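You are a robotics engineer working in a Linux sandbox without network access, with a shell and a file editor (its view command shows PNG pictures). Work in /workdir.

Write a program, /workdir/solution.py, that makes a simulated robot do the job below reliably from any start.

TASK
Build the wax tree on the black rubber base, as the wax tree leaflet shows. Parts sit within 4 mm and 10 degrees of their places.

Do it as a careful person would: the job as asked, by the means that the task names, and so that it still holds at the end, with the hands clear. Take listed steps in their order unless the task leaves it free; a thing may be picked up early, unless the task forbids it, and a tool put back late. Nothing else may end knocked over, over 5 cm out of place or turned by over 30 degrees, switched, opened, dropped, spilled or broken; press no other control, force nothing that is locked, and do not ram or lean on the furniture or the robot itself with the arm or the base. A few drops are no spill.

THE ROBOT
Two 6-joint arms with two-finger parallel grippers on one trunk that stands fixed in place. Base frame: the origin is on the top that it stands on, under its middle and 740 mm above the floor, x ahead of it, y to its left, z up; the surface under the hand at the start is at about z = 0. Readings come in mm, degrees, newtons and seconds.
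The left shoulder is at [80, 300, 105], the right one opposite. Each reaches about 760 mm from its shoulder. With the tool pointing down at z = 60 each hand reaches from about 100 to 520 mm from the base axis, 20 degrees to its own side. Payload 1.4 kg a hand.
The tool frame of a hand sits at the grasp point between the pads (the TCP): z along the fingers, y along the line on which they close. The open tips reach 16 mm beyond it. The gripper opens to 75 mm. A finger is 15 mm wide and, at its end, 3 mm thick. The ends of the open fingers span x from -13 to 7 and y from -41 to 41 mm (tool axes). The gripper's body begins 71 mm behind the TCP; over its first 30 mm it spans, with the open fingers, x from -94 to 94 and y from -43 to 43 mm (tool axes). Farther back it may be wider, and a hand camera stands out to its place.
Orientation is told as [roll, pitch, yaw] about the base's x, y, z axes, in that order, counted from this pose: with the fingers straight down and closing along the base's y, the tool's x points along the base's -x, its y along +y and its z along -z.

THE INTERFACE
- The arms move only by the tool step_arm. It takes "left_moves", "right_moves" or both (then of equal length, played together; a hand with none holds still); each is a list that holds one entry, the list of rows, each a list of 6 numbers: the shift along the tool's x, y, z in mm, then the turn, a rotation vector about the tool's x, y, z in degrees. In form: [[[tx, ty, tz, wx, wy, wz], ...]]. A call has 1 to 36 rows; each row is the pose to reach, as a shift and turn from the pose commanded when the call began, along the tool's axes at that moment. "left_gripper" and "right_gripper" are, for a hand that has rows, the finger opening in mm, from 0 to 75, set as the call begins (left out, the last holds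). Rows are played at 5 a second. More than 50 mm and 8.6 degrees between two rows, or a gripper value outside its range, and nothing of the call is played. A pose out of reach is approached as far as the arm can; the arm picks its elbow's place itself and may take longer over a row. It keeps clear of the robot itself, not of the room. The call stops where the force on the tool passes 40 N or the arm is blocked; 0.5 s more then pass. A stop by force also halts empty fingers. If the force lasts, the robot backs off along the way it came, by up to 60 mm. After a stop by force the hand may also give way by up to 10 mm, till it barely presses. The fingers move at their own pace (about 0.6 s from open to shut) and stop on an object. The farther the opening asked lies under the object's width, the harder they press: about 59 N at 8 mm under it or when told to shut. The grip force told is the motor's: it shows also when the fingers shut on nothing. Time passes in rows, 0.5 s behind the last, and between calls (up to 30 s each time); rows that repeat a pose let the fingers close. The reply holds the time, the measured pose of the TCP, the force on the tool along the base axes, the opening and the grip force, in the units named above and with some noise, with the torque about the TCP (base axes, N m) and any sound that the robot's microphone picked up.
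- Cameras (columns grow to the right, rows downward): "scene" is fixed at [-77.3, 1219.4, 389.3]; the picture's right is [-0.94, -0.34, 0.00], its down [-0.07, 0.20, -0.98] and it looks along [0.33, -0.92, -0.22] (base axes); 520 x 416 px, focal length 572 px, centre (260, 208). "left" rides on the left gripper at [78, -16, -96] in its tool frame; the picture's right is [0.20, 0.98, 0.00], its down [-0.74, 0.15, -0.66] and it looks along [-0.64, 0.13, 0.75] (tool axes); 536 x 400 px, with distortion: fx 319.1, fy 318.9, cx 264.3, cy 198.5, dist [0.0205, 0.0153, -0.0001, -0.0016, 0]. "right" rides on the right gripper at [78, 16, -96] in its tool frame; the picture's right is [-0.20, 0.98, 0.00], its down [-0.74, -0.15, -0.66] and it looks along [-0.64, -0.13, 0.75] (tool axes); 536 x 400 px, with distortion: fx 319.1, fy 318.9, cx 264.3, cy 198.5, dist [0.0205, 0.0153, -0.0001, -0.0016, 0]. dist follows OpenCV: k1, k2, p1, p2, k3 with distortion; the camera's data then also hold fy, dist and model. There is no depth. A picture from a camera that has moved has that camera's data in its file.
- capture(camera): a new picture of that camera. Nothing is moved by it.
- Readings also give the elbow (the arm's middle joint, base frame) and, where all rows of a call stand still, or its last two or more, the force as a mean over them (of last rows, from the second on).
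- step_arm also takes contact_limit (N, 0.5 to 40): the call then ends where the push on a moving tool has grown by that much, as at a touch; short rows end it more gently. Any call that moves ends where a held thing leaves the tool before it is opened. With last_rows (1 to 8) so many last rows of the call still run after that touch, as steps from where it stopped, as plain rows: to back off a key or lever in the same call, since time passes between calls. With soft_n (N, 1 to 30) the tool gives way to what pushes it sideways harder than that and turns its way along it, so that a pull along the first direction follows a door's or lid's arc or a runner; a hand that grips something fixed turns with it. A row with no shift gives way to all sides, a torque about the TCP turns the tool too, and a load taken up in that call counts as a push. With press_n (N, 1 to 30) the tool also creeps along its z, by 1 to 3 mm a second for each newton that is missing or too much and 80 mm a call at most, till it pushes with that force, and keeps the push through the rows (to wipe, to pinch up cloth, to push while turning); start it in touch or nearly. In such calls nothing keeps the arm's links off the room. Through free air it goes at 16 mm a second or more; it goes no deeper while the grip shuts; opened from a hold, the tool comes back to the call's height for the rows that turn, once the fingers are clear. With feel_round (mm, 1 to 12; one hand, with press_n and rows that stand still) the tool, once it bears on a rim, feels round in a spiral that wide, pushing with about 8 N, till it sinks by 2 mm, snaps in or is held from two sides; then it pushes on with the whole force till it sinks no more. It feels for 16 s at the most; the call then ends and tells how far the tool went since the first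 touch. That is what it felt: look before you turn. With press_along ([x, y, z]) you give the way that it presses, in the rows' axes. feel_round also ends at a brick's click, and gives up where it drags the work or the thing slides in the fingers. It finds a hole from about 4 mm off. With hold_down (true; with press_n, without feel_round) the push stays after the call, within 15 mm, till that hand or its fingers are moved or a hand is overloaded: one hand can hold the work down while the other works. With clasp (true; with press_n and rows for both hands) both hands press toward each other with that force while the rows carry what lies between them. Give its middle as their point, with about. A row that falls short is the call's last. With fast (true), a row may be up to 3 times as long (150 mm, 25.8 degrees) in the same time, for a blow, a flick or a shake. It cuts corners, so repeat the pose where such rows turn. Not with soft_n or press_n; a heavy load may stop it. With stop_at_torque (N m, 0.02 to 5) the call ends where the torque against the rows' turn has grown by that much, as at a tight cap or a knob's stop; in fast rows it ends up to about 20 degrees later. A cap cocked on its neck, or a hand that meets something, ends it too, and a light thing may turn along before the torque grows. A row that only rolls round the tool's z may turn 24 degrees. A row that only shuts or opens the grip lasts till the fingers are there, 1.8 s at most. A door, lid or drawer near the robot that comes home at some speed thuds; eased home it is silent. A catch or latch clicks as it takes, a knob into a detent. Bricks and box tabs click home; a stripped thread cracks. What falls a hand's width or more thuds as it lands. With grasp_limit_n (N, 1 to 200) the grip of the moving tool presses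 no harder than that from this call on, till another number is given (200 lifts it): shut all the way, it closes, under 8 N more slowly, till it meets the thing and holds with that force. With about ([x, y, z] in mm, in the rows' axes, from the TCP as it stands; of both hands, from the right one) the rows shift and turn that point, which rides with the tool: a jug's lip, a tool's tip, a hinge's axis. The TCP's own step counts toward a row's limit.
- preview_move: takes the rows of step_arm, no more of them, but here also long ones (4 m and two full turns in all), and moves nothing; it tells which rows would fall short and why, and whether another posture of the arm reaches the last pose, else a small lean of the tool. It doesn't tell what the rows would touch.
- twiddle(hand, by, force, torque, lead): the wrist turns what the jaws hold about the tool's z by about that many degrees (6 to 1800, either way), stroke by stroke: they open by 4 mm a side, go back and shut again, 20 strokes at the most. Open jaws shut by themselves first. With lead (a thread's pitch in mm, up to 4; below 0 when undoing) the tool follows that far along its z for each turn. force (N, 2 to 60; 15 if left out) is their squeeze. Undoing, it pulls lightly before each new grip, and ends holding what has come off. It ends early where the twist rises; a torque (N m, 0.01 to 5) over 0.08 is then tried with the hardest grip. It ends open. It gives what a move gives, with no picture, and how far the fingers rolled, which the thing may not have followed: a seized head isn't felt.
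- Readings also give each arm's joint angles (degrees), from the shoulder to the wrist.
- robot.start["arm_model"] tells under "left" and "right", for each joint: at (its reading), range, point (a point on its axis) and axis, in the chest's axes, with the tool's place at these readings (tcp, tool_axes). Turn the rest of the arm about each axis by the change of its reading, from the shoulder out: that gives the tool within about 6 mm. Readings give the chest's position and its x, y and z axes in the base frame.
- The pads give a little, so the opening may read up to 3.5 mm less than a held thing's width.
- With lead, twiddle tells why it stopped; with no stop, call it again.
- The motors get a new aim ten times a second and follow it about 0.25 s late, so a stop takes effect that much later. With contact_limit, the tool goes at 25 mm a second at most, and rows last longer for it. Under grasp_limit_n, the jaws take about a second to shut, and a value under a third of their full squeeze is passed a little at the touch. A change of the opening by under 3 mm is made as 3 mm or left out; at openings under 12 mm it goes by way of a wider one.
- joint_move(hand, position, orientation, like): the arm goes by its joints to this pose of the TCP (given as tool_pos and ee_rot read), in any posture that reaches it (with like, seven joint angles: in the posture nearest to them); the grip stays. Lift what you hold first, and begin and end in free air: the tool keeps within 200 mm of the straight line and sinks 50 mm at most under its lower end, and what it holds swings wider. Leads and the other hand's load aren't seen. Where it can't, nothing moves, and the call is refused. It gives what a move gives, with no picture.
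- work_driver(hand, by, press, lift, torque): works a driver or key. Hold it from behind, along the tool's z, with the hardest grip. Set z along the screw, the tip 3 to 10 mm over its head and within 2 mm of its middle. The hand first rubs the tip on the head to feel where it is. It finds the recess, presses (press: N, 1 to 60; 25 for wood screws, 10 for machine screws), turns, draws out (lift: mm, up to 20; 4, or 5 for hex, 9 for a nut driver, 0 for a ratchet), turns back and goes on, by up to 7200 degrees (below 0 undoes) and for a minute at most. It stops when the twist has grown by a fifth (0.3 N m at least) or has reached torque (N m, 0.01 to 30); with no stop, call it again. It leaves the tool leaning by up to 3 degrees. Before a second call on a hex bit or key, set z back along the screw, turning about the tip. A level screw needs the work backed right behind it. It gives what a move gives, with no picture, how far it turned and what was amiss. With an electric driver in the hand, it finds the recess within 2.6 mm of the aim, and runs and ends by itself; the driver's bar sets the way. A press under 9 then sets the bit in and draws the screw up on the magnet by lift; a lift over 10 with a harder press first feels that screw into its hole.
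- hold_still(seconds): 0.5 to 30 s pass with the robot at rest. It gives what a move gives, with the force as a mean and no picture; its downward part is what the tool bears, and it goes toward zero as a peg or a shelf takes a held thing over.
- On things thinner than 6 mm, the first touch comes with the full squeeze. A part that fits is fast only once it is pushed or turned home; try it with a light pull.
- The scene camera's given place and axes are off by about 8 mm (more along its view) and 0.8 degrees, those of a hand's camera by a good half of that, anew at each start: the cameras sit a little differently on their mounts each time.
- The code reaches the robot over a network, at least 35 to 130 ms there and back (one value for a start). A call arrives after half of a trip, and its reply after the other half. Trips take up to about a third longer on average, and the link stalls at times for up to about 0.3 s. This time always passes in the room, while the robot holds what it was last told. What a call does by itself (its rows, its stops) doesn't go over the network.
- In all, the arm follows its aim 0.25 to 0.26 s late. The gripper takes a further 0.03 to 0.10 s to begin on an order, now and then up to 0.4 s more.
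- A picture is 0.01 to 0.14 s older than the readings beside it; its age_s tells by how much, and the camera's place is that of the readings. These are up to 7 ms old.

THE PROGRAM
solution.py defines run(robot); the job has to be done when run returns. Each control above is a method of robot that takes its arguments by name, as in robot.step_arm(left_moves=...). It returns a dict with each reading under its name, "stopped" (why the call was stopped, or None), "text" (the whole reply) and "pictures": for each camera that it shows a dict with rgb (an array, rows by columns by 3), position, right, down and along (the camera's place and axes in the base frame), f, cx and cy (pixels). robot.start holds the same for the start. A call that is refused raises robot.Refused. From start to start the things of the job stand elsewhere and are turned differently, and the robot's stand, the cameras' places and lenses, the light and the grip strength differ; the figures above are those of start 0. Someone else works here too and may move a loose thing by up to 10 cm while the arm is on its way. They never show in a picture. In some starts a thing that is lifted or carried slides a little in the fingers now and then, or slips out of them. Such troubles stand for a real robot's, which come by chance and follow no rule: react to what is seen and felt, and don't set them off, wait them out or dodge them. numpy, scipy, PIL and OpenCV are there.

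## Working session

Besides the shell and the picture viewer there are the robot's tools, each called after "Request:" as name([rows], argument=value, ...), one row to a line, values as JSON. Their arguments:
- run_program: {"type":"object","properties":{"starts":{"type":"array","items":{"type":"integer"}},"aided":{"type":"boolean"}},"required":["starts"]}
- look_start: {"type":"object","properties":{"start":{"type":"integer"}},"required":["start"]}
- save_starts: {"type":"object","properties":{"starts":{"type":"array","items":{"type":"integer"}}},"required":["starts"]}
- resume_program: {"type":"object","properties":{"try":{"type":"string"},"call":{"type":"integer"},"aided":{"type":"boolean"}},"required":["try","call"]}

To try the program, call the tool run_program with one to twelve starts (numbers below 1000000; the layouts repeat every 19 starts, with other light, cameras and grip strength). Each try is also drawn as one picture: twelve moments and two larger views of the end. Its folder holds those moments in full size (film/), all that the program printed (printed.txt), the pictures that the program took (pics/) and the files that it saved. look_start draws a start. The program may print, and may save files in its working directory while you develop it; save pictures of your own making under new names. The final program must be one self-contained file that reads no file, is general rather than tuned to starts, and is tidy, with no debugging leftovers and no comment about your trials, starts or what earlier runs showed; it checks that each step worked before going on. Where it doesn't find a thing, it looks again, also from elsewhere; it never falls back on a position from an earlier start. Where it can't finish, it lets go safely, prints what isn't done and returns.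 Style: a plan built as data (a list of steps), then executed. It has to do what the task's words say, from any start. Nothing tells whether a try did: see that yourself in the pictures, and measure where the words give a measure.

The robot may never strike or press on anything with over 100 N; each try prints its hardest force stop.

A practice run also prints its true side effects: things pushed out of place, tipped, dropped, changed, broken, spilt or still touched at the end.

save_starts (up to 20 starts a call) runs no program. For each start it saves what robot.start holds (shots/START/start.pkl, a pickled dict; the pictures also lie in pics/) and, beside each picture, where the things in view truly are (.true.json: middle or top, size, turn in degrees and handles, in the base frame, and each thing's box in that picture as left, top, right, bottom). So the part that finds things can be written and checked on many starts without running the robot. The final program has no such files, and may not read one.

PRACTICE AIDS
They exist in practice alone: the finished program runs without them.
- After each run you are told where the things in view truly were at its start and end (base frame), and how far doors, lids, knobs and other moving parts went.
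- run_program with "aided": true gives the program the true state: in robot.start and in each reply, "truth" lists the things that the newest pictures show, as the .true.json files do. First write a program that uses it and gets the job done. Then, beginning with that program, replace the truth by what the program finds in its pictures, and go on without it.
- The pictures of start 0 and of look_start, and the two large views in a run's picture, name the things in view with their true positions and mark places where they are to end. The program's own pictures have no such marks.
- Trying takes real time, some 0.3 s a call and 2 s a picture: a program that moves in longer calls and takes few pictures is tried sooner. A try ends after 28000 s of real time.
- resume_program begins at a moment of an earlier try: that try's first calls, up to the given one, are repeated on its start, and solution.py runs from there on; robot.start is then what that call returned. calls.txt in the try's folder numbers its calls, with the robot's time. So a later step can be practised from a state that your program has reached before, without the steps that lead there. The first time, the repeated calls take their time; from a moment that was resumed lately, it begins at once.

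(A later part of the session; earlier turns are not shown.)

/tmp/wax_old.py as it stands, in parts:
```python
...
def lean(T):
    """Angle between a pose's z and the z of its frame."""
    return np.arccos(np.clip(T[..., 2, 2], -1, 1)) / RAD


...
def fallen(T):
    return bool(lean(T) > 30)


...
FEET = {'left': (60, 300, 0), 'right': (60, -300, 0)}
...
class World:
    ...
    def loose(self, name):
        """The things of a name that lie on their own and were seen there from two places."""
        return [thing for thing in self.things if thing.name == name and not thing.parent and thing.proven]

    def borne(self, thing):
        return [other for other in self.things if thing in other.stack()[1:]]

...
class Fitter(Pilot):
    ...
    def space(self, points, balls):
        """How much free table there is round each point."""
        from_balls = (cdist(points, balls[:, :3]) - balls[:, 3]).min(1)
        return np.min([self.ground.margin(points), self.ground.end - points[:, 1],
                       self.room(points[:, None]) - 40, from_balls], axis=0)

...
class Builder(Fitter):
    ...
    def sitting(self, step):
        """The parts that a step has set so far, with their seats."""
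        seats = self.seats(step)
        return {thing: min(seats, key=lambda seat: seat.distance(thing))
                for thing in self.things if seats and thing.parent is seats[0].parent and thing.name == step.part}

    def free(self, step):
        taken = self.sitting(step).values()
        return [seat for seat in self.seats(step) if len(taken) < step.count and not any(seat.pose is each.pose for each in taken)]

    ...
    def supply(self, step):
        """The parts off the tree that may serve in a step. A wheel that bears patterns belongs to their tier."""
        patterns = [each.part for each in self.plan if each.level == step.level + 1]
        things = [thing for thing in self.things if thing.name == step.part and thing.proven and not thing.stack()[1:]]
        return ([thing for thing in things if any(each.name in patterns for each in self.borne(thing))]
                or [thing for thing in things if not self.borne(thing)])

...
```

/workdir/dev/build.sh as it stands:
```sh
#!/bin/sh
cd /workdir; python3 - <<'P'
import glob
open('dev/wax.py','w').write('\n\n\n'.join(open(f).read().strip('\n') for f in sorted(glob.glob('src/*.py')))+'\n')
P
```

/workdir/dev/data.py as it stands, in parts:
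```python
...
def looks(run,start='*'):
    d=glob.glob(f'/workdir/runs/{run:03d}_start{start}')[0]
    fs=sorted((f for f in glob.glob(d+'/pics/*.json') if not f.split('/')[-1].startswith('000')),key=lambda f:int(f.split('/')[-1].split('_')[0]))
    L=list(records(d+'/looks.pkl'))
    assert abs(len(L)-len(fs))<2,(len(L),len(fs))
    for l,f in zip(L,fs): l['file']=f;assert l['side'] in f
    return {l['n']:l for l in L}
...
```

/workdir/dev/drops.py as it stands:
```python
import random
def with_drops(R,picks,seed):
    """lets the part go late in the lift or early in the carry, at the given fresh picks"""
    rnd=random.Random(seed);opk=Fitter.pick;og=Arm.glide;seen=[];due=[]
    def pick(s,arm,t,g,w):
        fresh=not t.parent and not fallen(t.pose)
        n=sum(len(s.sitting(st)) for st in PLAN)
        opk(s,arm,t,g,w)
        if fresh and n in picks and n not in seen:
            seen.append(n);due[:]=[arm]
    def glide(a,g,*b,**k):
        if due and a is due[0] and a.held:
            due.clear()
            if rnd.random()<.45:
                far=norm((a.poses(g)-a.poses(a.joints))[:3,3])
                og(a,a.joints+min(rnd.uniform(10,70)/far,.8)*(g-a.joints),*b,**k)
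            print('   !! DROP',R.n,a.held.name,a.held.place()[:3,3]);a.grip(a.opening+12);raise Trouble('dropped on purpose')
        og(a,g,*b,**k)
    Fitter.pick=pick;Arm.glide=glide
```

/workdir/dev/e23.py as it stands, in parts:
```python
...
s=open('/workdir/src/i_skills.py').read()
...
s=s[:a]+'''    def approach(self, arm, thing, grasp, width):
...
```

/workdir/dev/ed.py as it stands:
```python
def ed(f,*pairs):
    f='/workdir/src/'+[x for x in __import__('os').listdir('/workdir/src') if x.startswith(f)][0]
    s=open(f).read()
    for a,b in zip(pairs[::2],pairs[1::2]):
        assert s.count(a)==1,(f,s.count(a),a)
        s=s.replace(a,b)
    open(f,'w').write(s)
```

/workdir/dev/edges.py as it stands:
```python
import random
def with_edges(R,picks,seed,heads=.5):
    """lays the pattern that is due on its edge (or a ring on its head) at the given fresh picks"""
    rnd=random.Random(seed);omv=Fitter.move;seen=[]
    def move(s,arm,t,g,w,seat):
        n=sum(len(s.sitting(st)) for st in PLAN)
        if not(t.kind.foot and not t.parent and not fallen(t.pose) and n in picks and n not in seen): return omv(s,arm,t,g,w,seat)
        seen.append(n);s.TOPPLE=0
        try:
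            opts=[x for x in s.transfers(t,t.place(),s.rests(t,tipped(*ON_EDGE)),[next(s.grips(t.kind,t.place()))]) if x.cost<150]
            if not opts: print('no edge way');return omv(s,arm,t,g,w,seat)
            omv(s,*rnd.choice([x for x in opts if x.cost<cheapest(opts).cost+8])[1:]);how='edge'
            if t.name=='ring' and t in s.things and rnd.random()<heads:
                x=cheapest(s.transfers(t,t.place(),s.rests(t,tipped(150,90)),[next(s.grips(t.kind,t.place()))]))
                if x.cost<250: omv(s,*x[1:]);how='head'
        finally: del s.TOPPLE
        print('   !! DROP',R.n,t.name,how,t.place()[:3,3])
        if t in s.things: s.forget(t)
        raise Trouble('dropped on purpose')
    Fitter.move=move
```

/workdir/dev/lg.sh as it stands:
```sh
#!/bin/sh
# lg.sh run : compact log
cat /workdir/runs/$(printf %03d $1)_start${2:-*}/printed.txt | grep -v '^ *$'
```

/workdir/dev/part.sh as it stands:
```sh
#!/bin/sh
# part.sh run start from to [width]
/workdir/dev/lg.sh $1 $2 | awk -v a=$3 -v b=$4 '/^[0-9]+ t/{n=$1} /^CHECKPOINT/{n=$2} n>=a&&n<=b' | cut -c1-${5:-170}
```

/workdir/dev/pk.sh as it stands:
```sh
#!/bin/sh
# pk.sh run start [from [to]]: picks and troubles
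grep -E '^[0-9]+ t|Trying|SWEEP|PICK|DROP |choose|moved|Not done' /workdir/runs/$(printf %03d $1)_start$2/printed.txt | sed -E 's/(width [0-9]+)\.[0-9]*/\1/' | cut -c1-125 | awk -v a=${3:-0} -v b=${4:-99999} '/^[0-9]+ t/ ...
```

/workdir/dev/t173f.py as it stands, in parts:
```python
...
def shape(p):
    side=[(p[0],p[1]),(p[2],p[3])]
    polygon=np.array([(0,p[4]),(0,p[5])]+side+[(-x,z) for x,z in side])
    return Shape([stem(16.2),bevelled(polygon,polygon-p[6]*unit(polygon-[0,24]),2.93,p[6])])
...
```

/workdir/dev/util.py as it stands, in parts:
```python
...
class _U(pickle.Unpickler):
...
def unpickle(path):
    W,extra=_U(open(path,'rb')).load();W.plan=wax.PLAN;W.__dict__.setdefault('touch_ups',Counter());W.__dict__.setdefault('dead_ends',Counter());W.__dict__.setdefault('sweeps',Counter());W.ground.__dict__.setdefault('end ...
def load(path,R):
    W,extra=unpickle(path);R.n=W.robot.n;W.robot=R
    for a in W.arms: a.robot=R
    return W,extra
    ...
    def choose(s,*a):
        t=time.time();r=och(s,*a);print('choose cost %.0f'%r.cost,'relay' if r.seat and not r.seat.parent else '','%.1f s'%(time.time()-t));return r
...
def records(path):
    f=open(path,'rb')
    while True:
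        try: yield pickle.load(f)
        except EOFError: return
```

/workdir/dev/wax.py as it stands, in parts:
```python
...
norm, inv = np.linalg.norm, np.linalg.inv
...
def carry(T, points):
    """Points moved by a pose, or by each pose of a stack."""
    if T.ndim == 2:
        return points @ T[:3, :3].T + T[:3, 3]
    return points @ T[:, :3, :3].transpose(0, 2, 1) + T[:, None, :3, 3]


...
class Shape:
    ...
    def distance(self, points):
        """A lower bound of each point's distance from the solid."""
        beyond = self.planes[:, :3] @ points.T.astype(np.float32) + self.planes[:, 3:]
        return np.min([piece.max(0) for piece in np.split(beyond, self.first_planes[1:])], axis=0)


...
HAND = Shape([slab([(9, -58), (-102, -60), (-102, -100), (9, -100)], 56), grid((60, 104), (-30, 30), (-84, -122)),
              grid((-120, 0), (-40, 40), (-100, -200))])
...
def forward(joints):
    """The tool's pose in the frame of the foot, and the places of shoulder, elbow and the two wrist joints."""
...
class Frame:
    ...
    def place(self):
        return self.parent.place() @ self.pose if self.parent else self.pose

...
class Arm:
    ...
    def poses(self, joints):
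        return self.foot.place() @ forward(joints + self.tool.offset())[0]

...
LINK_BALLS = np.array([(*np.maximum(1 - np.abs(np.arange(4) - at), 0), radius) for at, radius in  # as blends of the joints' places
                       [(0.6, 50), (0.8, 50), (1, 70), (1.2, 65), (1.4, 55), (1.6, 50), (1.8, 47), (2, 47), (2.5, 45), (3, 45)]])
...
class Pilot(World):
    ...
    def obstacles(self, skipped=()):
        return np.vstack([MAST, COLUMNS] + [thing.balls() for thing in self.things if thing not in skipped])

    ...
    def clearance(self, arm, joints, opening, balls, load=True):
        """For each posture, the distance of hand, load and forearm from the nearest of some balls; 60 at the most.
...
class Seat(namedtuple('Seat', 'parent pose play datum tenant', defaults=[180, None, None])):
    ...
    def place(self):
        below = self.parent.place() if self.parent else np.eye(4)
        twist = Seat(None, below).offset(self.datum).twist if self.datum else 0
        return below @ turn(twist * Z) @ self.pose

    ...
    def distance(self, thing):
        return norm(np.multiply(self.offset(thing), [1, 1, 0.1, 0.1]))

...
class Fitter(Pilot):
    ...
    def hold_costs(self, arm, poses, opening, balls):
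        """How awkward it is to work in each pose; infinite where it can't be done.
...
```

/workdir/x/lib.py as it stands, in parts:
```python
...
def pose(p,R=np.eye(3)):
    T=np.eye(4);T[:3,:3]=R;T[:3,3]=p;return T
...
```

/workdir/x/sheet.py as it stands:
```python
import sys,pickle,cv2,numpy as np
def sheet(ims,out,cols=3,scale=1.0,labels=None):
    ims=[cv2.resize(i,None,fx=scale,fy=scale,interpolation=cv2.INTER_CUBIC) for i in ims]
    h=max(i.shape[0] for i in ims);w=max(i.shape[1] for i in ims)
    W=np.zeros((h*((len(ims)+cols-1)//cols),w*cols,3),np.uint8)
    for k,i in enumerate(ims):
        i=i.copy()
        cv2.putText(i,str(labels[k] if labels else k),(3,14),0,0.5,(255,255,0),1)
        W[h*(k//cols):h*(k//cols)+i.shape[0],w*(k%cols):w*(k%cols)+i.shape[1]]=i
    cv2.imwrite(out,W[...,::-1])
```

```bash
cd /workdir && sh dev/pk.sh 82 178 600 850; sh dev/part.sh 82 178 735 801 150 | grep -v "in seat\|error\|nudge" | head -120
```

```text
PICK 625 left crescent(185.8,-93.6,4.9 y106 l0.2 e11 m0) width 6 tilt 30 12 0.0
PICK 672 right crescent(230.0,-81.1,4.9 y106 l0.3 e15 m0) width 6 tilt 45 12 0.0
689 Trying again: the right arm fell short. 
703 Trying again: the right arm fell short. 
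713 Trying again: the right arm fell short. 
723 Trying again: the right arm fell short. 
733 Trying again: the right arm fell short. 
PICK 753 right crescent(191.8,-457.4,2.4 y48 l90.6 e2 m0) width 22 tilt 91 100 relay
770 Trying again: the fingers did not close on the crescent. 
PICK 778 right crescent(190.7,-456.3,3.6 y49 l88.5 e3 m0) width 22 tilt 114 104 relay
PICK 801 left crescent(290.1,35.6,86.7 y-8 l0.3 e18 m0) width 6 tilt 40 23 8.0
PICK 843 left wheel(294.6,68.7,83.5 y40 l0.1 e22 m0) width 19 tilt 25 
737 t854.7 look l ba1.00/23/0 st0.98/42/1 dr1.00/25/2 dr1.00/24/1 dr1.00/20/1 dr1.00/20/1
      grip (0,) 5.5 29.3
      glide right [-80.   7. 112.  75.  37. -26.] err [-0.02 -0.11 -0.27  0.26  0.07  0.08] [ 178. -478.  101.] F [ 0.2 -1.5  0. ]
741 t858.9 look r cr*0.94/35/0
CHECKPOINT 741
TREE bu -0/0 | wh +0/0 | ri +6/0 +2/1 +0/0 +3/0 +1/0 | wh +2/0 | cr -1/0 -0/0 +3/0 -1/7
      glide right [-82.  11. 115.  69.  36. -28.] err [ 0.04  0.05 -0.09  0.13 -0.25  0.13] [ 170. -486.   68.] F [-0.5 -1.   0.4]
743 t860.9 look r cr*1.00/33/0
      glide right [-82.  16. 120.  60.  37. -29.] err [ 0.08 -0.86 -0.3   3.06  2.45 -0.2 ] [ 177. -479.   39.] F [-0.4 -0.3  5.2]
      grip (np.float64(8.899999999999999),) 8.9 0.1
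      grip (np.float64(17.6),) 17.6 0.1
      glide right [-85.  16. 115.  71.  38. -33.] err [ 0.09 -0.07 -0.01  0.06 -0.18  0.04] [ 160. -487.   58.] F [-0.9 -0.6  0. ]
      glide right [-85.  12. 110.  79.  38. -33.] err [ 0.05 -0.16  0.09 -0.16 -0.01  0.07] [ 160. -487.   93.] F [0.3 1.4 0. ]
749 t869.2 look r 
      glide right [-67.  -5. 109.  80.  -2. -19.] err [-0.06  0.08 -0.11 -0.04  0.45 -0.15] [ 115. -469.  129.] F [ 0.  -1.  -0.8]
751 t872.8 look r 0.84/45/0 0.93/41/2 NEW ['crescent(194.5,-457.6,-3.3 y47 l80.9 e1 m0)', 'crescent(231.2,-634.1,51.5 y-29 l117.4 e1 m0)']
      glide right [-52. -16. 105.  82.  -4.  23.] err [-0.06  0.02 -0.28  0.37 -0.01 -0.35] [ 174. -433.  178.] F [ 0.8  1.3 -0.7]
753 t876.4 look r cr0.87/54/5
CHECKPOINT 753
TREE bu -0/0 | wh +0/0 | ri +6/0 +2/1 +0/0 +3/0 +1/0 | wh +2/0 | cr -1/0 -0/0 +3/0 -1/7
choose cost 100 relay 5.7 s
PICK 753 right crescent(191.8,-457.4,2.4 y48 l90.6 e2 m0) width 22.068742025016178 tilt 91
      glide right [-73.  -8. 110.  73.  -3.  27.] err [ 0.03  0.09 -0.04  0.12 -0.02  0.13] [ 133. -492.  131.] F [0.2 0.  0.9]
      glide right [-54.  -0. 115.  63.  -1.  31.] err [-0.03  0.16  0.48 -0.3   0.11 -0.12] [ 210. -471.   77.] F [ 0.  -0.4  0.2]
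756 t886.1 look r cr0.91/82/3
      glide right [-53.   1. 121.  55.  -2.  31.] err [0.11 0.41 0.09 0.3  0.03 0.02] [ 209. -467.   46.] F [-0.1  1.3  0.1]
758 t887.8 look r cr0.91/96/6
      glide right [-53.   3. 126.  48.  -2.  31.] err [-0.05 -0.35 -0.82  1.97  0.1  -0.36] [ 208. -467.   25.] F [1.4 0.5 6.8]
760 t890.4 look r cr0.91/112/4
762 t892.1 look r cr0.89/108/1
764 t893.8 look r cr0.92/111/1
766 t895.6 look r cr0.90/115/2
768 t897.3 look r cr0.91/112/1
770 t899.0 look r cr0.94/109/2
      grip (0,) 0.0 43.9
      grip (np.float64(34.06874202501618),) 33.8 0.1
Trying again: the fingers did not close on the crescent.
775 t905.2 look l ba1.00/23/0 st1.00/42/1 dr1.00/25/1 dr1.00/24/1 dr1.00/20/1 dr1.00/20/0
      glide right [-53.   0. 117.  61.  -1.  31.] err [ 0.1  -0.02  0.07 -0.31  0.19  0.06] [ 217. -470.   69.] F [ 0.5 -0.5 -0.2]
778 t908.4 look r cr0.84/87/1
CHECKPOINT 778
TREE bu -0/1 | wh +0/0 | ri +6/0 +2/1 +0/0 +3/0 +1/0 | wh +2/0 | cr -1/0 -0/0 +3/0 -1/7
choose cost 104 relay 5.3 s
PICK 778 right crescent(190.7,-456.3,3.6 y49 l88.5 e3 m0) width 22.913055013988185 tilt 114
      glide right [-72.   0. 117.  60.  -1.  31.] err [ 0.17  0.49 -0.6   0.03 -0.08 -0.31] [ 149. -514.   69.] F [ 0.4 -1.1  0.4]
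      glide right [-59. -22. 123.  51.  17. -37.] err [ 0.16  0.11  0.1  -0.74  0.03  0.1 ] [ 209. -499.  131.] F [ 0.4 -0.5  0.1]
      glide right [-59. -23. 133.  48.  21. -46.] err [-0.12  0.12 -0.19 -0.17 -0.22  0.03] [ 200. -473.   84.] F [ 0.2  0.3 -0.7]
782 t922.6 look r cr0.90/86/8
      glide right [-59. -21. 139.  40.  21. -46.] err [-0.29  0.4  -0.45  0.48  0.28 -0.17] [ 201. -472.   51.] F [ 1.4  0.6 -0.5]
784 t924.6 look r cr0.90/91/6
      glide right [-58. -19. 145.  32.  20. -45.] err [-0.02  0.06  0.11 -0.07 -0.05  0.29] [ 201. -472.   21.] F [ 0.1 -0.7 -0.6]
786 t927.2 look r cr0.91/88/5
788 t928.9 look r cr0.89/93/5
      grip (0,) 20.6 25.8
790 t930.8 look r cr*0.97/67/4
      glide right [-58. -22. 134.  46.  21. -46.] err [-0.18 -0.3   0.2   0.03  0.02 -0.01] [ 201. -471.   73.] F [ 0.2  0.8 -0.2]
792 t933.4 look r cr*1.00/69/2
in hand [-1.46  1.3   0.97  3.77 -3.64  6.3 ]
      glide right [-74. -16. 122.  63.  23. -68.] err [-0.28  0.41 -0.14 -0.35 -0.08  0.24] [ 145. -506.  107.] F [0.9 0.  0. ]
      glide right [-90.  -8. 126.  60.  25. -89.] err [ 0.05  0.05 -0.15  0.21  0.01  0.11] [  89. -523.   63.] F [-0.5 -1.2  0.7]
795 t937.4 look r cr*0.99/71/2
      glide right [-90.  -5. 133.  50.  25. -89.] err [-0.06 -0.07 -0.22  0.5   0.05  0.07] [  89. -522.   21.] F [-0.7  0.6  1.1]
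      grip (np.float64(23.900000000000002),) 25.6 0.1
      grip (np.float64(32.6),) 32.6 0.1
      glide right [-93.  -6. 128.  58.  25. -92.] err [-0.14  0.29 -0.12 -0.12  0.   -0.31] [  77. -523.   44.] F [-0.4 -1.5 -0.2]
      glide right [-93.  -8. 122.  66.  25. -93.] err [ 0.13 -0.08  0.19 -0.31  0.02  0.11] [  78. -524.   79.] F [ 0.9  0.9 -0.8]
801 t945.8 look r cr0.96/79/1
CHECKPOINT 801
TREE bu -0/1 | wh +0/0 | ri +6/0 +2/1 +0/0 +3/0 +1/0 | wh +2/0 | cr -1/0 -0/0 +3/0 -1/7
choose cost 23  8.0 s
PICK 801 left crescent(290.1,35.6,86.7 y-8 l0.3 e18 m0) width 6 tilt 40
      glide left [-58.  -1.  97.  59.  31. -43.] err [ 0.27  0.18 -0.27 -0.29 -0.14  0.06] [285.  35. 179.] F [0.2 0.  0.2]
```

```bash
cd /workdir && sh dev/part.sh 82 178 665 735 170 | grep -v "in seat\|error\|nudge" | head -90; cat > /tmp/t1.py <<'EOF'
import sys;sys.path.insert(0,'/workdir/dev')
from util import *
for r in records('/workdir/runs/082_start178/looks.pkl'):
    if 660<=r['n']<=810 and r['truth']:
        o=[(t['name'][-8:],np.round(t['centre']).tolist(),t.get('turn') or t.get('yaw_deg')) for t in r['truth'] if t['centre'][2]>45 and ('ring' in t['name'] or 'wheel' in t['name'])]
        if o: print(r['n'],r['side'],o[:4])
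EOF
OMP_NUM_THREADS=1 python /tmp/t1.py | cut -c1-260
```

```text
665 t763.6 look r wh0.94/106/1 wh0.88/42/1 cr0.98/52/1 ri0.95/59/3 cr0.93/43/4 ri1.00/30/1 cr1.00/40/2 ri1.00/35/1 ri0.95/21/1 cr*0.83/13/1 ri1.00/19/0 dr1.00/19/1 dr1.00
      grip (np.float64(9.1),) 9.4 0.0
      grip (np.float64(17.8),) 17.4 0.0
668 t766.5 look l wh0.93/193/0 wh0.94/93/0 ba1.00/40/1 cr0.96/85/4 cr1.00/51/3 ri0.99/115/1 cr0.98/53/1 ri0.98/44/1 cr1.00/73/1 ri0.96/52/2 ri0.92/26/2 dr1.00/27/2 dr1.00
669 t766.5 look r wh0.94/106/1 wh0.85/42/1 cr0.96/47/1 ri0.95/59/3 cr0.90/42/4 ri1.00/31/2 cr1.00/40/1 ri1.00/36/1 ri0.95/20/1 ri1.00/19/0 dr1.00/19/1 dr1.00/18/1
      glide left [-52.   4.  90.  84.  30. -83.] err [-0.04  0.09  0.2  -0.26 -0.04  0.19] [275.  90. 172.] F [0.7 0.  0.3]
671 t769.2 look l wh0.99/135/1 cr0.99/73/2 cr1.00/66/2 cr0.93/56/2 cr0.98/66/1 ri0.93/29/0 ri1.00/15/2 ri0.86/21/2 dr1.00/23/1 dr1.00/24/1 dr1.00/23/1
672 t769.2 look r wh0.93/106/1 wh0.81/42/1 cr0.96/48/1 ri0.97/59/3 cr0.91/44/4 ri1.00/29/1 cr1.00/41/1 ri1.00/35/1 ri1.00/19/1 cr0.88/16/1 ri1.00/19/0 dr1.00/19/1 dr1.00/
CHECKPOINT 672
TREE bu +0/0 | wh -1/0 | ri +6/0 +2/1 +0/0 +3/0 +1/0 | wh +2/0 | cr -1/0 -0/0 +3/0 -1/7
choose cost 12  0.0 s
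PICK 672 right crescent(230.0,-81.1,4.9 y106 l0.3 e15 m0) width 6 tilt 45
      glide left [  0. -28. 110.  84.   0.   0.] err [ 0.    0.21 -0.02 -0.2   0.2  -0.29] [219. 298. 191.] F [ 0.2 -0.4  0.9]
      glide right [ 35. -13. 127.  47.  42. -66.] err [ 0.09 -0.    0.15  0.4  -0.05  0.25] [230. -89.  96.] F [-0.5  0.7  0.3]
675 t775.6 look r cr1.00/58/1 ba0.94/89/3 wh0.84/73/3 wh0.88/74/7 ri0.96/53/4 cr1.00/43/4 ri0.96/27/2 ri1.00/28/1 cr1.00/30/1 ri0.79/30/4 ri1.00/34/1 cr1.00/21/1
      glide right [ 35. -11. 133.  39.  42. -66.] err [ 0.04  0.18 -0.25  0.28  0.03  0.35] [232. -88.  64.] F [0.3 0.1 0.6]
677 t777.6 look r cr1.00/64/2 ba0.89/88/7 wh0.95/74/2 wh0.97/38/5 ri0.97/61/9 ri0.92/36/2 ri0.80/15/1 cr1.00/31/1 ri0.81/36/5 ri0.91/35/1
      glide right [ 35.  -8. 138.  32.  42. -66.] err [ 0.2  -0.15  0.07  0.18  0.09 -0.12] [230. -88.  35.] F [ 0.6 -0.1  0.1]
679 t779.5 look r cr0.77/65/2 wh0.88/77/3 wh1.00/26/3 ri0.97/35/4 ri0.97/34/1 cr0.93/14/0 ri1.00/42/1
681 t781.4 look r cr0.92/68/8 baMISS wh0.91/76/2 wh0.97/29/2 ri0.95/38/6 ri1.00/32/0 cr0.94/18/1 ri1.00/43/1
      grip (0,) 5.5 28.9
683 t784.1 look r wh0.92/88/0 wh0.90/60/1 ri0.88/60/6 cr0.85/34/4 ri1.00/33/0 ri0.93/27/2 cr0.97/33/1 ri1.00/43/1 ri0.90/39/3 baMISS
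      glide right [ 35. -12. 128.  46.  42. -69.] err [-0.17  0.11 -0.02  0.16  0.03 -0.11] [233. -89.  87.] F [ 0.3  0.5 -0.1]
685 t786.8 look r cr*0.82/37/5 wh0.98/101/1 wh0.88/69/2 ri1.00/49/3 cr1.00/47/3 ri0.96/26/4 ri0.89/28/2 cr1.00/33/1 cr1.00/33/1 bu0.69/16/1 ri0.79/37/3 ri0.74/28/2 cr0.92
in hand [-0.11 -0.07  0.85  0.59  0.71  1.58]
      glide right [ 55.  10. 102.  73.  27.  46.] err [-0.08 -0.47  0.36 -0.25 -0.24 -0.07] [133. -26. 126.] F [-0.1 -0.9  0.3]
      glide right [ 55.  25. 102.  73.  27.  46.] err [-0.17  0.04  0.   -0.32  0.06 -0.35] [134. -26.  62.] F [-0.4 -0.3  0.1]
689 t795.6 look r cr*0.97/37/13
   !! 690 ["right joints allow a turn about the tool's z of: [70.0, -170.0]", 'the right forearm leant on something, up to 15 N']
      glide right [ 55.  30. 105.  66.  27.  46.] err [-1.05 -3.78 -2.63 -3.72 -0.12 -0.19] [155.  -5.  38.] F [0.4 0.4 0.3]
Trying again: the right arm fell short.
693 t799.4 look l ba1.00/24/1 st0.98/43/4 dr1.00/25/3 dr1.00/24/1 dr1.00/20/1 dr0.95/20/1
      grip (0,) 5.5 29.1
      glide right [54. 23. 97. 72. 27. 46.] err [-0.07  0.51 -0.34 -0.21 -0.05 -0.09] [157.  -3.  81.] F [ 0.9  0.5 -0.1]
697 t803.7 look r cr*1.00/34/0
CHECKPOINT 697
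TREE bu -0/0 | wh +0/0 | ri +6/0 +2/1 +0/0 +3/0 +1/0 | wh +2/0 | cr -1/0 -0/0 +3/0 -1/7
      glide right [54. 15. 94. 69. 22. 37.] err [-0.03 -0.38  0.47 -0.05 -0.11 -0.03] [177.  -6. 119.] F [1.6 0.5 0.2]
      glide right [  7. -28. 110.  84.  -0.   0.] err [ 0.32 -0.21  0.04 -0.14 -0.    0.21] [ 198. -279.  186.] F [-0.2  0.6  0.7]
      glide right [-31. -43. 109.  85.   2.  -2.] err [ 1.01 -0.28  0.16 -0.12  0.1  -0.03] [ 157. -347.  217.] F [ 0.  -1.4 -0.8]
      glide right [-78.   3. 113.  71.  25. -19.] err [-0.1   0.36  0.21 -0.22 -0.13 -0.16] [ 158. -488.   92.] F [ 0.2  0.  -0.7]
      glide right [-78.  11. 113.  67.  31. -24.] err [-0.04 -0.23 -0.15  0.27 -0.44 -0.08] [ 173. -494.   69.] F [0.4 0.6 1.7]
703 t819.7 look r 1.00/35/90 cr*1.00/35/4
      glide right [-79.  14. 119.  58.  31. -24.] err [ 0.14 -2.04 -2.36  5.21 11.65  0.07] [ 201. -490.   65.] F [-0.1 -1.3  3.3]
Trying again: the right arm fell short.
707 t823.7 look l ba1.00/22/0 st0.98/42/2 dr1.00/25/2 dr1.00/24/1 dr1.00/20/0 dr1.00/20/1
      grip (0,) 5.5 29.8
      glide right [-78.   9. 110.  73.  43. -24.] err [-0.13  0.2   0.11 -0.18  0.04 -0.05] [ 201. -491.  109.] F [ 0.6  1.  -0.1]
711 t827.9 look r cr*0.91/35/0
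CHECKPOINT 711
TREE bu -0/0 | wh +0/0 | ri +6/0 +2/1 +0/0 +3/0 +1/0 | wh +2/0 | cr -1/0 -0/0 +3/0 -1/7
      glide right [-85.  14. 115.  70.  41. -33.] err [ 0.07 -0.38  0.28 -0.26 -0.04  0.34] [ 169. -494.   67.] F [ 0.9  0.  -0.6]
713 t830.0 look r cr*1.00/35/1
      glide right [-85.  19. 120.  60.  41. -33.] err [ 0.05 -1.09 -0.31  4.82  2.65 -0.45] [ 174. -484.   42.] F [-0.6  0.5  1.6]
Trying again: the right arm fell short.
717 t834.0 look l ba1.00/23/0 st0.98/42/2 dr1.00/25/2 dr1.00/24/1 dr1.00/20/1 dr1.00/20/1
      grip (0,) 5.6 29.8
      glide right [-85.  13. 114.  75.  44. -33.] err [-0.11  0.24 -0.25  0.49 -0.05  0.01] [ 174. -483.   87.] F [-0.1 -1.3  0.3]
721 t838.2 look r cr*0.94/35/0
CHECKPOINT 721
TREE bu -0/0 | wh +0/0 | ri +6/0 +2/1 +0/0 +3/0 +1/0 | wh +2/0 | cr -1/0 -0/0 +3/0 -1/7
      glide right [-87.  17. 114.  72.  43. -35.] err [-0.13 -0.02  0.22  0.18  0.01 -0.21] [ 167. -489.   66.] F [-1.   0.  -0.6]
723 t839.9 look r cr*0.91/34/1
      glide right [-87.  22. 119.  63.  44. -35.] err [-0.11 -1.22 -0.76  5.76  2.84  0.26] [ 174. -482.   45.] F [-1.7 -0.1  1.7]
Trying again: the right arm fell short.
727 t843.9 look l ba1.00/23/0 st0.98/42/2 dr1.00/25/2 dr1.00/24/1 dr1.00/20/0 dr0.95/20/1
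      grip (0,) 5.6 29.4
      glide right [-87.  16. 113.  78.  46. -35.] err [ 0.09  0.27 -0.12  0.1  -0.    0.11] [ 174. -482.   90.] F [-0.7 -1.6  0.3]
731 t848.1 look r cr*0.92/36/0
CHECKPOINT 731
TREE bu -0/0 | wh +0/0 | ri +6/0 +2/1 +0/0 +3/0 +1/0 | wh +2/0 | cr -1/0 -0/0 +3/0 -1/7
      glide right [-78.   9. 114.  69.  31. -25.] err [ 0.08  0.51 -0.26 -0.15  0.15 -0.13] [ 172. -487.   70.] F [-1.  -1.9 -0.3]
733 t850.7 look r cr*0.97/33/2
      glide right [-79.  13. 121.  58.  32. -25.] err [-1.08 -1.63 -2.    6.54  4.64 -0.45] [ 178. -478.   54.] F [-1.5  0.2  3.5]
Trying again: the right arm fell short.
661 left [('er wheel', [292.0, 68.0, 66.0], None), (' pattern', [311.0, 92.0, 60.0], None), (' pattern', [274.0, 96.0, 60.0], None), (' pattern', [318.0, 57.0, 60.0], None)]
662 right [('er wheel', [292.0, 68.0, 66.0], None), (' pattern', [311.0, 92.0, 60.0], None), (' pattern', [274.0, 96.0, 60.0], None), (' pattern', [318.0, 57.0, 60.0], None)]
664 left [('er wheel', [292.0, 68.0, 66.0], None), (' pattern', [311.0, 92.0, 60.0], None), (' pattern', [274.0, 96.0, 60.0], None), (' pattern', [318.0, 57.0, 60.0], None)]
665 right [('er wheel', [292.0, 68.0, 66.0], None), (' pattern', [311.0, 92.0, 60.0], None), (' pattern', [274.0, 96.0, 60.0], None), (' pattern', [318.0, 57.0, 60.0], None)]
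668 left [('er wheel', [292.0, 68.0, 66.0], None), (' pattern', [311.0, 92.0, 60.0], None), (' pattern', [274.0, 96.0, 60.0], None), (' pattern', [318.0, 57.0, 60.0], None)]
669 right [('er wheel', [292.0, 68.0, 66.0], None), (' pattern', [311.0, 92.0, 60.0], None), (' pattern', [274.0, 96.0, 60.0], None), (' pattern', [318.0, 57.0, 60.0], None)]
671 left [('er wheel', [292.0, 68.0, 66.0], None), (' pattern', [311.0, 92.0, 60.0], None), (' pattern', [274.0, 96.0, 60.0], None), (' pattern', [318.0, 57.0, 60.0], None)]
672 right [('er wheel', [292.0, 68.0, 66.0], None), (' pattern', [311.0, 92.0, 60.0], None), (' pattern', [274.0, 96.0, 60.0], None), (' pattern', [318.0, 57.0, 60.0], None)]
675 right [('er wheel', [292.0, 68.0, 66.0], None), (' pattern', [311.0, 92.0, 60.0], None), (' pattern', [274.0, 96.0, 60.0], None), (' pattern', [318.0, 57.0, 60.0], None)]
677 right [('er wheel', [292.0, 68.0, 66.0], None), (' pattern', [311.0, 92.0, 60.0], None), (' pattern', [274.0, 96.0, 60.0], None), (' pattern', [318.0, 57.0, 60.0], None)]
679 right [('er wheel', [292.0, 68.0, 66.0], None), (' pattern', [311.0, 92.0, 60.0], None), (' pattern', [274.0, 96.0, 60.0], None), (' pattern', [318.0, 57.0, 60.0], None)]
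681 right [('er wheel', [292.0, 68.0, 66.0], None), (' pattern', [311.0, 92.0, 60.0], None), (' pattern', [274.0, 96.0, 60.0], None), (' pattern', [318.0, 57.0, 60.0], None)]
683 right [('er wheel', [292.0, 68.0, 66.0], None), (' pattern', [311.0, 92.0, 60.0], None), (' pattern', [274.0, 96.0, 60.0], None), (' pattern', [318.0, 57.0, 60.0], None)]
685 right [('er wheel', [292.0, 68.0, 66.0], None), (' pattern', [311.0, 92.0, 60.0], None), (' pattern', [274.0, 96.0, 60.0], None), (' pattern', [318.0, 57.0, 60.0], None)]
689 right [('er wheel', [292.0, 69.0, 66.0], None), (' pattern', [311.0, 92.0, 60.0], None), (' pattern', [275.0, 97.0, 60.0], None), (' pattern', [316.0, 56.0, 60.0], None)]
693 left [('er wheel', [295.0, 74.0, 67.0], None), (' pattern', [312.0, 99.0, 57.0], None), (' pattern', [277.0, 102.0, 60.0], None), (' pattern', [322.0, 64.0, 58.0], None)]
697 right [('er wheel', [292.0, 71.0, 66.0], None), (' pattern', [307.0, 98.0, 60.0], None), (' pattern', [271.0, 99.0, 60.0], None), (' pattern', [319.0, 63.0, 60.0], None)]
703 right [('er wheel', [292.0, 71.0, 66.0], None), (' pattern', [307.0, 98.0, 60.0], None), (' pattern', [271.0, 99.0, 60.0], None), (' pattern', [319.0, 63.0, 60.0], None)]
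707 left [('er wheel', [292.0, 71.0, 66.0], None), (' pattern', [307.0, 98.0, 60.0], None), (' pattern', [271.0, 99.0, 60.0], None), (' pattern', [319.0, 63.0, 60.0], None)]
711 right [('er wheel', [292.0, 71.0, 66.0], None), (' pattern', [307.0, 98.0, 60.0], None), (' pattern', [271.0, 99.0, 60.0], None), (' pattern', [319.0, 63.0, 60.0], None)]
713 right [('er wheel', [292.0, 71.0, 66.0], None), (' pattern', [307.0, 98.0, 60.0], None), (' pattern', [271.0, 99.0, 60.0], None), (' pattern', [319.0, 63.0, 60.0], None)]
717 left [('er wheel', [292.0, 71.0, 66.0], None), (' pattern', [307.0, 98.0, 60.0], None), (' pattern', [271.0, 99.0, 60.0], None), (' pattern', [319.0, 63.0, 60.0], None)]
721 right [('er wheel', [292.0, 71.0, 66.0], None), (' pattern', [307.0, 98.0, 60.0], None), (' pattern', [271.0, 99.0, 60.0], None), (' pattern', [319.0, 63.0, 60.0], None)]
723 right [('er wheel', [292.0, 71.0, 66.0], None), (' pattern', [307.0, 98.0, 60.0], None), (' pattern', [271.0, 99.0, 60.0], None), (' pattern', [319.0, 63.0, 60.0], None)]
727 left [('er wheel', [292.0, 71.0, 66.0], None), (' pattern', [307.0, 98.0, 60.0], None), (' pattern', [271.0, 99.0, 60.0], None), (' pattern', [319.0, 63.0, 60.0], None)]
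731 right [('er wheel', [292.0, 71.0, 66.0], None), (' pattern', [307.0, 98.0, 60.0], None), (' pattern', [271.0, 99.0, 60.0], None), (' pattern', [319.0, 63.0, 60.0], None)]
733 right [('er wheel', [292.0, 71.0, 66.0], None), (' pattern', [307.0, 98.0, 60.0], None), (' pattern', [271.0, 99.0, 60.0], None), (' pattern', [319.0, 63.0, 60.0], None)]
737 left [('er wheel', [292.0, 71.0, 66.0], None), (' pattern', [307.0, 98.0, 60.0], None), (' pattern', [271.0, 99.0, 60.0], None), (' pattern', [319.0, 63.0, 60.0], None)]
741 right [('er wheel', [292.0, 71.0, 66.0], None), (' pattern', [307.0, 98.0, 60.0], None), (' pattern', [271.0, 99.0, 60.0], None), (' pattern', [319.0, 63.0, 60.0], None)]
743 right [('er wheel', [292.0, 71.0, 66.0], None), (' pattern', [307.0, 98.0, 60.0], None), (' pattern', [271.0, 99.0, 60.0], None), (' pattern', [319.0, 63.0, 60.0], None)]
749 right [('er wheel', [292.0, 71.0, 66.0], None), (' pattern', [307.0, 98.0, 60.0], None), (' pattern', [271.0, 99.0, 60.0], None), (' pattern', [319.0, 63.0, 60.0], None)]
751 right [('er wheel', [292.0, 71.0, 66.0], None), (' pattern', [307.0, 98.0, 60.0], None), (' pattern', [271.0, 99.0, 60.0], None), (' pattern', [319.0, 63.0, 60.0], None)]
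753 right [('er wheel', [292.0, 71.0, 66.0], None), (' pattern', [307.0, 98.0, 60.0], None), (' pattern', [271.0, 99.0, 60.0], None), (' pattern', [319.0, 63.0, 60.0], None)]
756 right [('er wheel', [292.0, 71.0, 66.0], None), (' pattern', [307.0, 98.0, 60.0], None), (' pattern', [271.0, 99.0, 60.0], None), (' pattern', [319.0, 63.0, 60.0], None)]
758 right [('er wheel', [292.0, 71.0, 66.0], None), (' pattern', [307.0, 98.0, 60.0], None), (' pattern', [271.0, 99.0, 60.0], None), (' pattern', [319.0, 63.0, 60.0], None)]
760 right [('er wheel', [292.0, 71.0, 66.0], None), (' pattern', [307.0, 98.0, 60.0], None), (' pattern', [271.0, 99.0, 60.0], None), (' pattern', [319.0, 63.0, 60.0], None)]
762 right [('er wheel', [292.0, 71.0, 66.0], None), (' pattern', [307.0, 98.0, 60.0], None), (' pattern', [271.0, 99.0, 60.0], None), (' pattern', [319.0, 63.0, 60.0], None)]
764 right [('er wheel', [292.0, 71.0, 66.0], None), (' pattern', [307.0, 98.0, 60.0], None), (' pattern', [271.0, 99.0, 60.0], None), (' pattern', [319.0, 63.0, 60.0], None)]
766 right [('er wheel', [292.0, 71.0, 66.0], None), (' pattern', [307.0, 98.0, 60.0], None), (' pattern', [271.0, 99.0, 60.0], None), (' pattern', [319.0, 63.0, 60.0], None)]
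768 right [('er wheel', [292.0, 71.0, 66.0], None), (' pattern', [307.0, 98.0, 60.0], None), (' pattern', [271.0, 99.0, 60.0], None), (' pattern', [319.0, 63.0, 60.0], None)]
770 right [('er wheel', [292.0, 71.0, 66.0], None), (' pattern', [307.0, 98.0, 60.0], None), (' pattern', [271.0, 99.0, 60.0], None), (' pattern', [319.0, 63.0, 60.0], None)]
775 left [('er wheel', [292.0, 71.0, 66.0], None), (' pattern', [307.0, 98.0, 60.0], None), (' pattern', [271.0, 99.0, 60.0], None), (' pattern', [319.0, 63.0, 60.0], None)]
778 right [('er wheel', [292.0, 71.0, 66.0], None), (' pattern', [307.0, 98.0, 60.0], None), (' pattern', [271.0, 99.0, 60.0], None), (' pattern', [319.0, 63.0, 60.0], None)]
782 right [('er wheel', [292.0, 71.0, 66.0], None), (' pattern', [307.0, 98.0, 60.0], None), (' pattern', [271.0, 99.0, 60.0], None), (' pattern', [319.0, 63.0, 60.0], None)]
784 right [('er wheel', [292.0, 71.0, 66.0], None), (' pattern', [307.0, 98.0, 60.0], None), (' pattern', [271.0, 99.0, 60.0], None), (' pattern', [319.0, 63.0, 60.0], None)]
786 right [('er wheel', [292.0, 71.0, 66.0], None), (' pattern', [307.0, 98.0, 60.0], None), (' pattern', [271.0, 99.0, 60.0], None), (' pattern', [319.0, 63.0, 60.0], None)]
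788 right [('er wheel', [292.0, 71.0, 66.0], None), (' pattern', [307.0, 98.0, 60.0], None), (' pattern', [271.0, 99.0, 60.0], None), (' pattern', [319.0, 63.0, 60.0], None)]
790 right [('er wheel', [292.0, 71.0, 66.0], None), (' pattern', [307.0, 98.0, 60.0], None), (' pattern', [271.0, 99.0, 60.0], None), (' pattern', [319.0, 63.0, 60.0], None)]
792 right [('er wheel', [292.0, 71.0, 66.0], None), (' pattern', [307.0, 98.0, 60.0], None), (' pattern', [271.0, 99.0, 60.0], None), (' pattern', [319.0, 63.0, 60.0], None)]
795 right [('er wheel', [292.0, 71.0, 66.0], None), (' pattern', [307.0, 98.0, 60.0], None), (' pattern', [271.0, 99.0, 60.0], None), (' pattern', [319.0, 63.0, 60.0], None)]
801 right [('er wheel', [292.0, 71.0, 66.0], None), (' pattern', [307.0, 98.0, 60.0], None), (' pattern', [271.0, 99.0, 60.0], None), (' pattern', [319.0, 63.0, 60.0], None)]
803 left [('er wheel', [292.0, 71.0, 66.0], None), (' pattern', [307.0, 98.0, 60.0], None), (' pattern', [271.0, 99.0, 60.0], None), (' pattern', [319.0, 63.0, 60.0], None)]
805 left [('er wheel', [292.0, 71.0, 66.0], None), (' pattern', [307.0, 98.0, 60.0], None), (' pattern', [271.0, 99.0, 60.0], None), (' pattern', [319.0, 63.0, 60.0], None)]
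807 left [('er wheel', [292.0, 71.0, 66.0], None), (' pattern', [307.0, 98.0, 60.0], None), (' pattern', [271.0, 99.0, 60.0], None), (' pattern', [319.0, 63.0, 60.0], None)]
809 left [('er wheel', [292.0, 71.0, 66.0], None), (' pattern', [307.0, 98.0, 60.0], None), (' pattern', [271.0, 99.0, 60.0], None), (' pattern', [319.0, 63.0, 60.0], None)]
```

```bash
cd /workdir && cat dev/fresh_edge.py; cat > /tmp/t2.py <<'EOF'
import sys;sys.path.insert(0,'/workdir/dev')
from util import *
W,_=unpickle('/workdir/runs/082_start178/ck_697.pkl')
arm=W.arms[1]
balls=W.obstacles(W.load(arm))
for q in ([55-.17,25,102,73-.3,27,46],[55-1.05,30-3.78,105-2.63,66-3.72,27,46],[55,30,105,66,27,46]):
    q=np.array([q],float)
    print(W.clearance(arm,q,18,balls,False),W.hold_costs(arm,arm.poses(q),18,balls))
    knots=carry(arm.foot.place(),forward(q)[1])
    for b in LINK_BALLS:
        d=cdist(b[:4]@knots,balls[:,:3])[0]-b[4]-balls[:,3];print('  link',(b[:4]@knots).round(),b[4],d.min().round(1),balls[d.argmin()].round())
    local=carry(inv(arm.poses(q)),balls[:,:3])[0];d=HAND.distance(local)-balls[:,3];print('  hand',d.min(),local[d.argmin()],balls[d.argmin()].round())
EOF
OMP_NUM_THREADS=1 python /tmp/t2.py; ls runs/082_start178/film | head -20; grep -n "^69[0-3]\|^689" runs/082_start178/calls.txt | cut -c1-200
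```

```text
import random
exec(open('/workdir/dev/edges.py').read(),globals())
exec(open('/workdir/dev/drops.py').read(),globals())
seed=int(abs(sum(R.start['pictures']['scene']['position'])*100))
picks=random.Random(seed).sample([0,1,7,13,19],1)
print('DROPS',picks)
with_drops(R,picks,seed)
with_edges(R,[4,6,12,18],seed)
wax.run(R)
[3.96] [14.18]
  link [[ 114. -225.  246.]] 50.0 56.8 [  60. -300.  100.   66.]
  link [[ 126. -207.  294.]] 50.0 109.3 [  60. -300.  100.   66.]
  link [[ 139. -188.  342.]] 70.0 141.9 [  60. -300.  100.   66.]
  link [[ 166. -151.  322.]] 65.0 152.4 [-65.   0. 260.  65.]
  link [[ 193. -113.  302.]] 55.0 164.3 [-65.   0. 260.  65.]
  link [[219. -75. 282.]] 50.0 157.4 [282.  37. 113.   5.]
  link [[246. -37. 262.]] 47.0 117.4 [294.  66. 136.   6.]
  link [[273.   1. 242.]] 47.0 74.0 [294.  66. 136.   6.]
  link [[266. -10. 207.]] 45.0 56.7 [282.  37. 113.   5.]
  link [[259. -20. 173.]] 45.0 35.6 [282.  37. 113.   5.]
  hand 3.9588546752929688 [-113.46   63.09 -109.24] [291.  36.  90.   8.]
[-11.44] [inf]
  link [[ 117. -223.  245.]] 50.0 57.2 [  60. -300.  100.   66.]
  link [[ 130. -204.  292.]] 50.0 109.7 [  60. -300.  100.   66.]
  link [[ 144. -185.  340.]] 70.0 142.3 [  60. -300.  100.   66.]
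  link [[ 171. -149.  318.]] 65.0 154.6 [-65.   0. 260.  65.]
  link [[ 198. -112.  297.]] 55.0 167.8 [-65.   0. 260.  65.]
  link [[225. -75. 276.]] 50.0 150.7 [282.  37. 113.   5.]
  link [[252. -38. 255.]] 47.0 110.8 [294.  66. 136.   6.]
  link [[279.  -1. 233.]] 47.0 66.6 [294.  66. 136.   6.]
  link [[275.  -6. 197.]] 45.0 45.1 [282.  37. 113.   5.]
  link [[271. -12. 161.]] 45.0 19.5 [282.  37. 113.   5.]
  hand -11.440589904785156 [-96.56  45.27 -84.4 ] [284.  37.  73.   6.]
[0.38] [inf]
  link [[ 120. -215.  240.]] 50.0 58.5 [  60. -300.  100.   66.]
  link [[ 135. -193.  286.]] 50.0 111.0 [  60. -300.  100.   66.]
  link [[ 150. -171.  331.]] 70.0 143.6 [  60. -300.  100.   66.]
  link [[ 175. -136.  305.]] 65.0 149.9 [-65.   0. 260.  65.]
  link [[ 200. -101.  279.]] 55.0 161.0 [-50.   0. 200.  65.]
  link [[225. -66. 253.]] 50.0 127.7 [282.  37. 113.   5.]
  link [[250. -30. 227.]] 47.0 84.1 [282.  37. 113.   5.]
  link [[275.   5. 200.]] 47.0 38.5 [294.  66. 136.   6.]
  link [[267.  -6. 166.]] 45.0 19.9 [282.  37. 113.   5.]
  link [[260. -17. 131.]] 45.0 11.3 [282.  37. 113.   5.]
  hand 0.37776947021484375 [-115.38   60.22  -61.68] [264.  34.   7.  13.]
00_0s.png
01_53s.png
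02_103s.png
03_193s.png
04_305s.png
05_474s.png
06_693s.png
07_855s.png
08_1064s.png
09_1381s.png
10_1705s.png
11_2029s.png
689:689 795.7 s capture
690:690 797.8 s step_arm
691:691 798.6 s joint_move
692:692 799.4 s joint_move
693:693 799.5 s capture
```

```bash
cd /workdir/dev && cat > e68.py <<'EOF'
from ed import ed
ed('h_', '''    def room(self, corners):
''', '''    def border(self):
        """How far to the right this job's share of the table goes."""
        return max([thing.pose[1, 3] for thing in self.loose('base')], default=FEET['left'][1]) - self.OTHER_JOB[1]

    def room(self, corners):
''', '''        base = max([thing.pose[1, 3] for thing in self.loose('base')], default=FEET['left'][1])
        other_job = np.maximum(self.OTHER_JOB[0] - x, y - base + self.OTHER_JOB[1])
''', '''        other_job = np.maximum(self.OTHER_JOB[0] - x, y - self.border())
''')
ed('i_', '''        space = self.space(points, balls) - shape.radius
''', '''        space = np.minimum(self.space(points, balls), points[:, 1] - self.border()) - shape.radius
''', '''        """The best of some grasps for working at a seat."""
        turns, balls = seat.turns(thing), self.obstacles([thing, seat.tenant] + self.borne(thing))
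''', '''        """The best of some grasps for working at a seat. On the table the hand is not guided, so it needs a wider berth."""
        turns, balls = seat.turns(thing), self.obstacles([thing, seat.tenant] + self.borne(thing))
        balls[:, 3] += 0 if seat.parent else 12
''')
EOF
python e68.py; cd ..; sh dev/build.sh; cat > dev/cmp68.py <<'EOF'
from util import *
import glob,random,importlib.util
spec=importlib.util.spec_from_file_location('old','/tmp/wax_old.py');old=importlib.util.module_from_spec(spec);spec.loader.exec_module(old)
names=[(Pilot,'clearance'),(Pilot,'corners'),(Fitter,'hold_costs'),(Fitter,'delivery'),(Fitter,'rests')]
new=[getattr(c,n) for c,n in names];olds=[getattr(getattr(old,c.__name__),n) for c,n in names]
for n in ('Seat','Transfer','Ground'): setattr(old,n,getattr(wax,n))
fs=sorted(glob.glob('/workdir/runs/'+sys.argv[2]+'_*/ck_*.pkl'));random.seed(int(sys.argv[1]));random.shuffle(fs)
want=int(sys.argv[3])
t0=time.time();same=0
for f in fs:
    if time.time()-t0>400: break
    W,_=unpickle(f)
    if any(a.held for a in W.arms): continue
    due=[s for s in W.plan if len(W.sitting(s))<s.count][:1]
    if not due or not W.supply(due[0]) or not W.free(due[0]) or any(fallen(t.pose) for t in W.supply(due[0]))!=want: continue
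    r=[]
    for fns in (olds,new):
        for (c,n),fn in zip(names,fns): setattr(c,n,fn)
        r.append(W.choose(due[0]))
    a,b=r
    if abs(a.cost-b.cost)<1.5 and np.allclose(a.grasp,b.grasp): same+=1;continue
    d=lambda t:f"{t.cost:.0f} {t.arm and t.arm.side} w{t.width and round(t.width)} tilt {(180-lean(t.grasp))*-np.sign(t.grasp[2,0]) if t.arm else 0:.0f} {'relay' if t.seat and not t.seat.parent else ''}"
    print(f[14:],due[0].part,d(a),'|',d(b),flush=True)
print('same',same)
EOF
cd dev; (OMP_NUM_THREADS=1 python cmp68.py 1 082 0 > /tmp/c0.txt 2>&1 &) ; OMP_NUM_THREADS=1 python cmp68.py 1 082 1 > /tmp/c1.txt 2>&1; sleep 8; cat /tmp/c0.txt | tail -50; echo; cat /tmp/c1.txt
```

```text
082_start176/ck_741.pkl wheel 12 right w19 tilt 30  | 13 right w19 tilt 35 
same 274

082_start173/ck_302.pkl ring 94 left w6 tilt 58  | 101 left w6 tilt -52 
082_start176/ck_1091.pkl star 44 right w30 tilt 73  | 47 right w30 tilt 78 
082_start180/ck_82.pkl button 52 left w19 tilt 51  | 95 left w19 tilt 52 
082_start180/ck_936.pkl crescent 49 left w23 tilt 62  | 51 left w23 tilt 66 
082_start170/ck_553.pkl ring 41 right w22 tilt 53  | 45 right w22 tilt 55 
082_start172/ck_1073.pkl drop 28 left w6 tilt 41  | 68 left w6 tilt 44 
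082_start177/ck_274.pkl ring 16 left w6 tilt 56  | 23 left w6 tilt 57 
082_start178/ck_943.pkl crescent 109 right w27 tilt 89 relay | 111 right w27 tilt 89 relay
082_start172/ck_772.pkl wheel 36 left w48 tilt -134 relay | 39 left w48 tilt -120 relay
082_start176/ck_257.pkl ring 20 right w6 tilt 59  | 30 right w6 tilt 60 
082_start178/ck_1482.pkl drop 20 left w6 tilt 39  | 29 left w6 tilt 41 
082_start174/ck_83.pkl button 40 left w19 tilt -88 relay | 52 left w19 tilt -88 relay
082_start178/ck_984.pkl crescent 51 right w23 tilt 62  | 52 right w23 tilt 66 
082_start178/ck_921.pkl crescent 88 right w23 tilt 64  | 89 right w23 tilt 68 
082_start142/ck_539.pkl ring 42 left w22 tilt 55  | 47 left w22 tilt 57 
082_start142/ck_866.pkl crescent 24 left w6 tilt 39  | 28 left w6 tilt 40 
082_start170/ck_920.pkl crescent 14 right w6 tilt 38  | 18 right w6 tilt 40 
082_start180/ck_513.pkl ring 89 right w23 tilt 106 relay | 104 right w24 tilt 100 relay
082_start178/ck_843.pkl crescent 51 right w23 tilt 65  | 52 right w23 tilt 69 
082_start179/ck_294.pkl ring 23 left w6 tilt 59  | 32 left w6 tilt 61 
082_start180/ck_310.pkl ring 46 right w6 tilt 52  | 116 right w38 tilt -83 relay
082_start180/ck_472.pkl ring 95 right w9 tilt 104 relay | 136 right w13 tilt -103 relay
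082_start172/ck_784.pkl wheel 45 left w68 tilt 111 relay | 47 left w68 tilt 111 relay
082_start170/ck_270.pkl ring 27 right w6 tilt 61  | 40 right w6 tilt 66 
082_start142/ck_68.pkl button 89 left w19 tilt 52  | 101 left w19 tilt 52 
082_start176/ck_1062.pkl star 59 right w35 tilt -101 relay | 63 right w42 tilt 101 relay
082_start178/ck_372.pkl ring 55 right w8 tilt 81 relay | 64 right w8 tilt 81 relay
082_start177/ck_699.pkl crescent 62 right w23 tilt 70  | 62 right w23 tilt 71 
082_start174/ck_478.pkl ring 49 right w22 tilt 56  | 53 right w22 tilt 60 
082_start142/ck_47.pkl button 55 left w19 tilt 90 relay | 82 left w22 tilt 90 relay
082_start142/ck_467.pkl ring 95 left w6 tilt 92 relay | 103 left w6 tilt 92 relay
082_start171/ck_246.pkl ring 23 right w6 tilt 58  | 31 right w6 tilt 60 
082_start142/ck_269.pkl ring 99 left w6 tilt 106 relay | 108 left w6 tilt 91 relay
same 6
```

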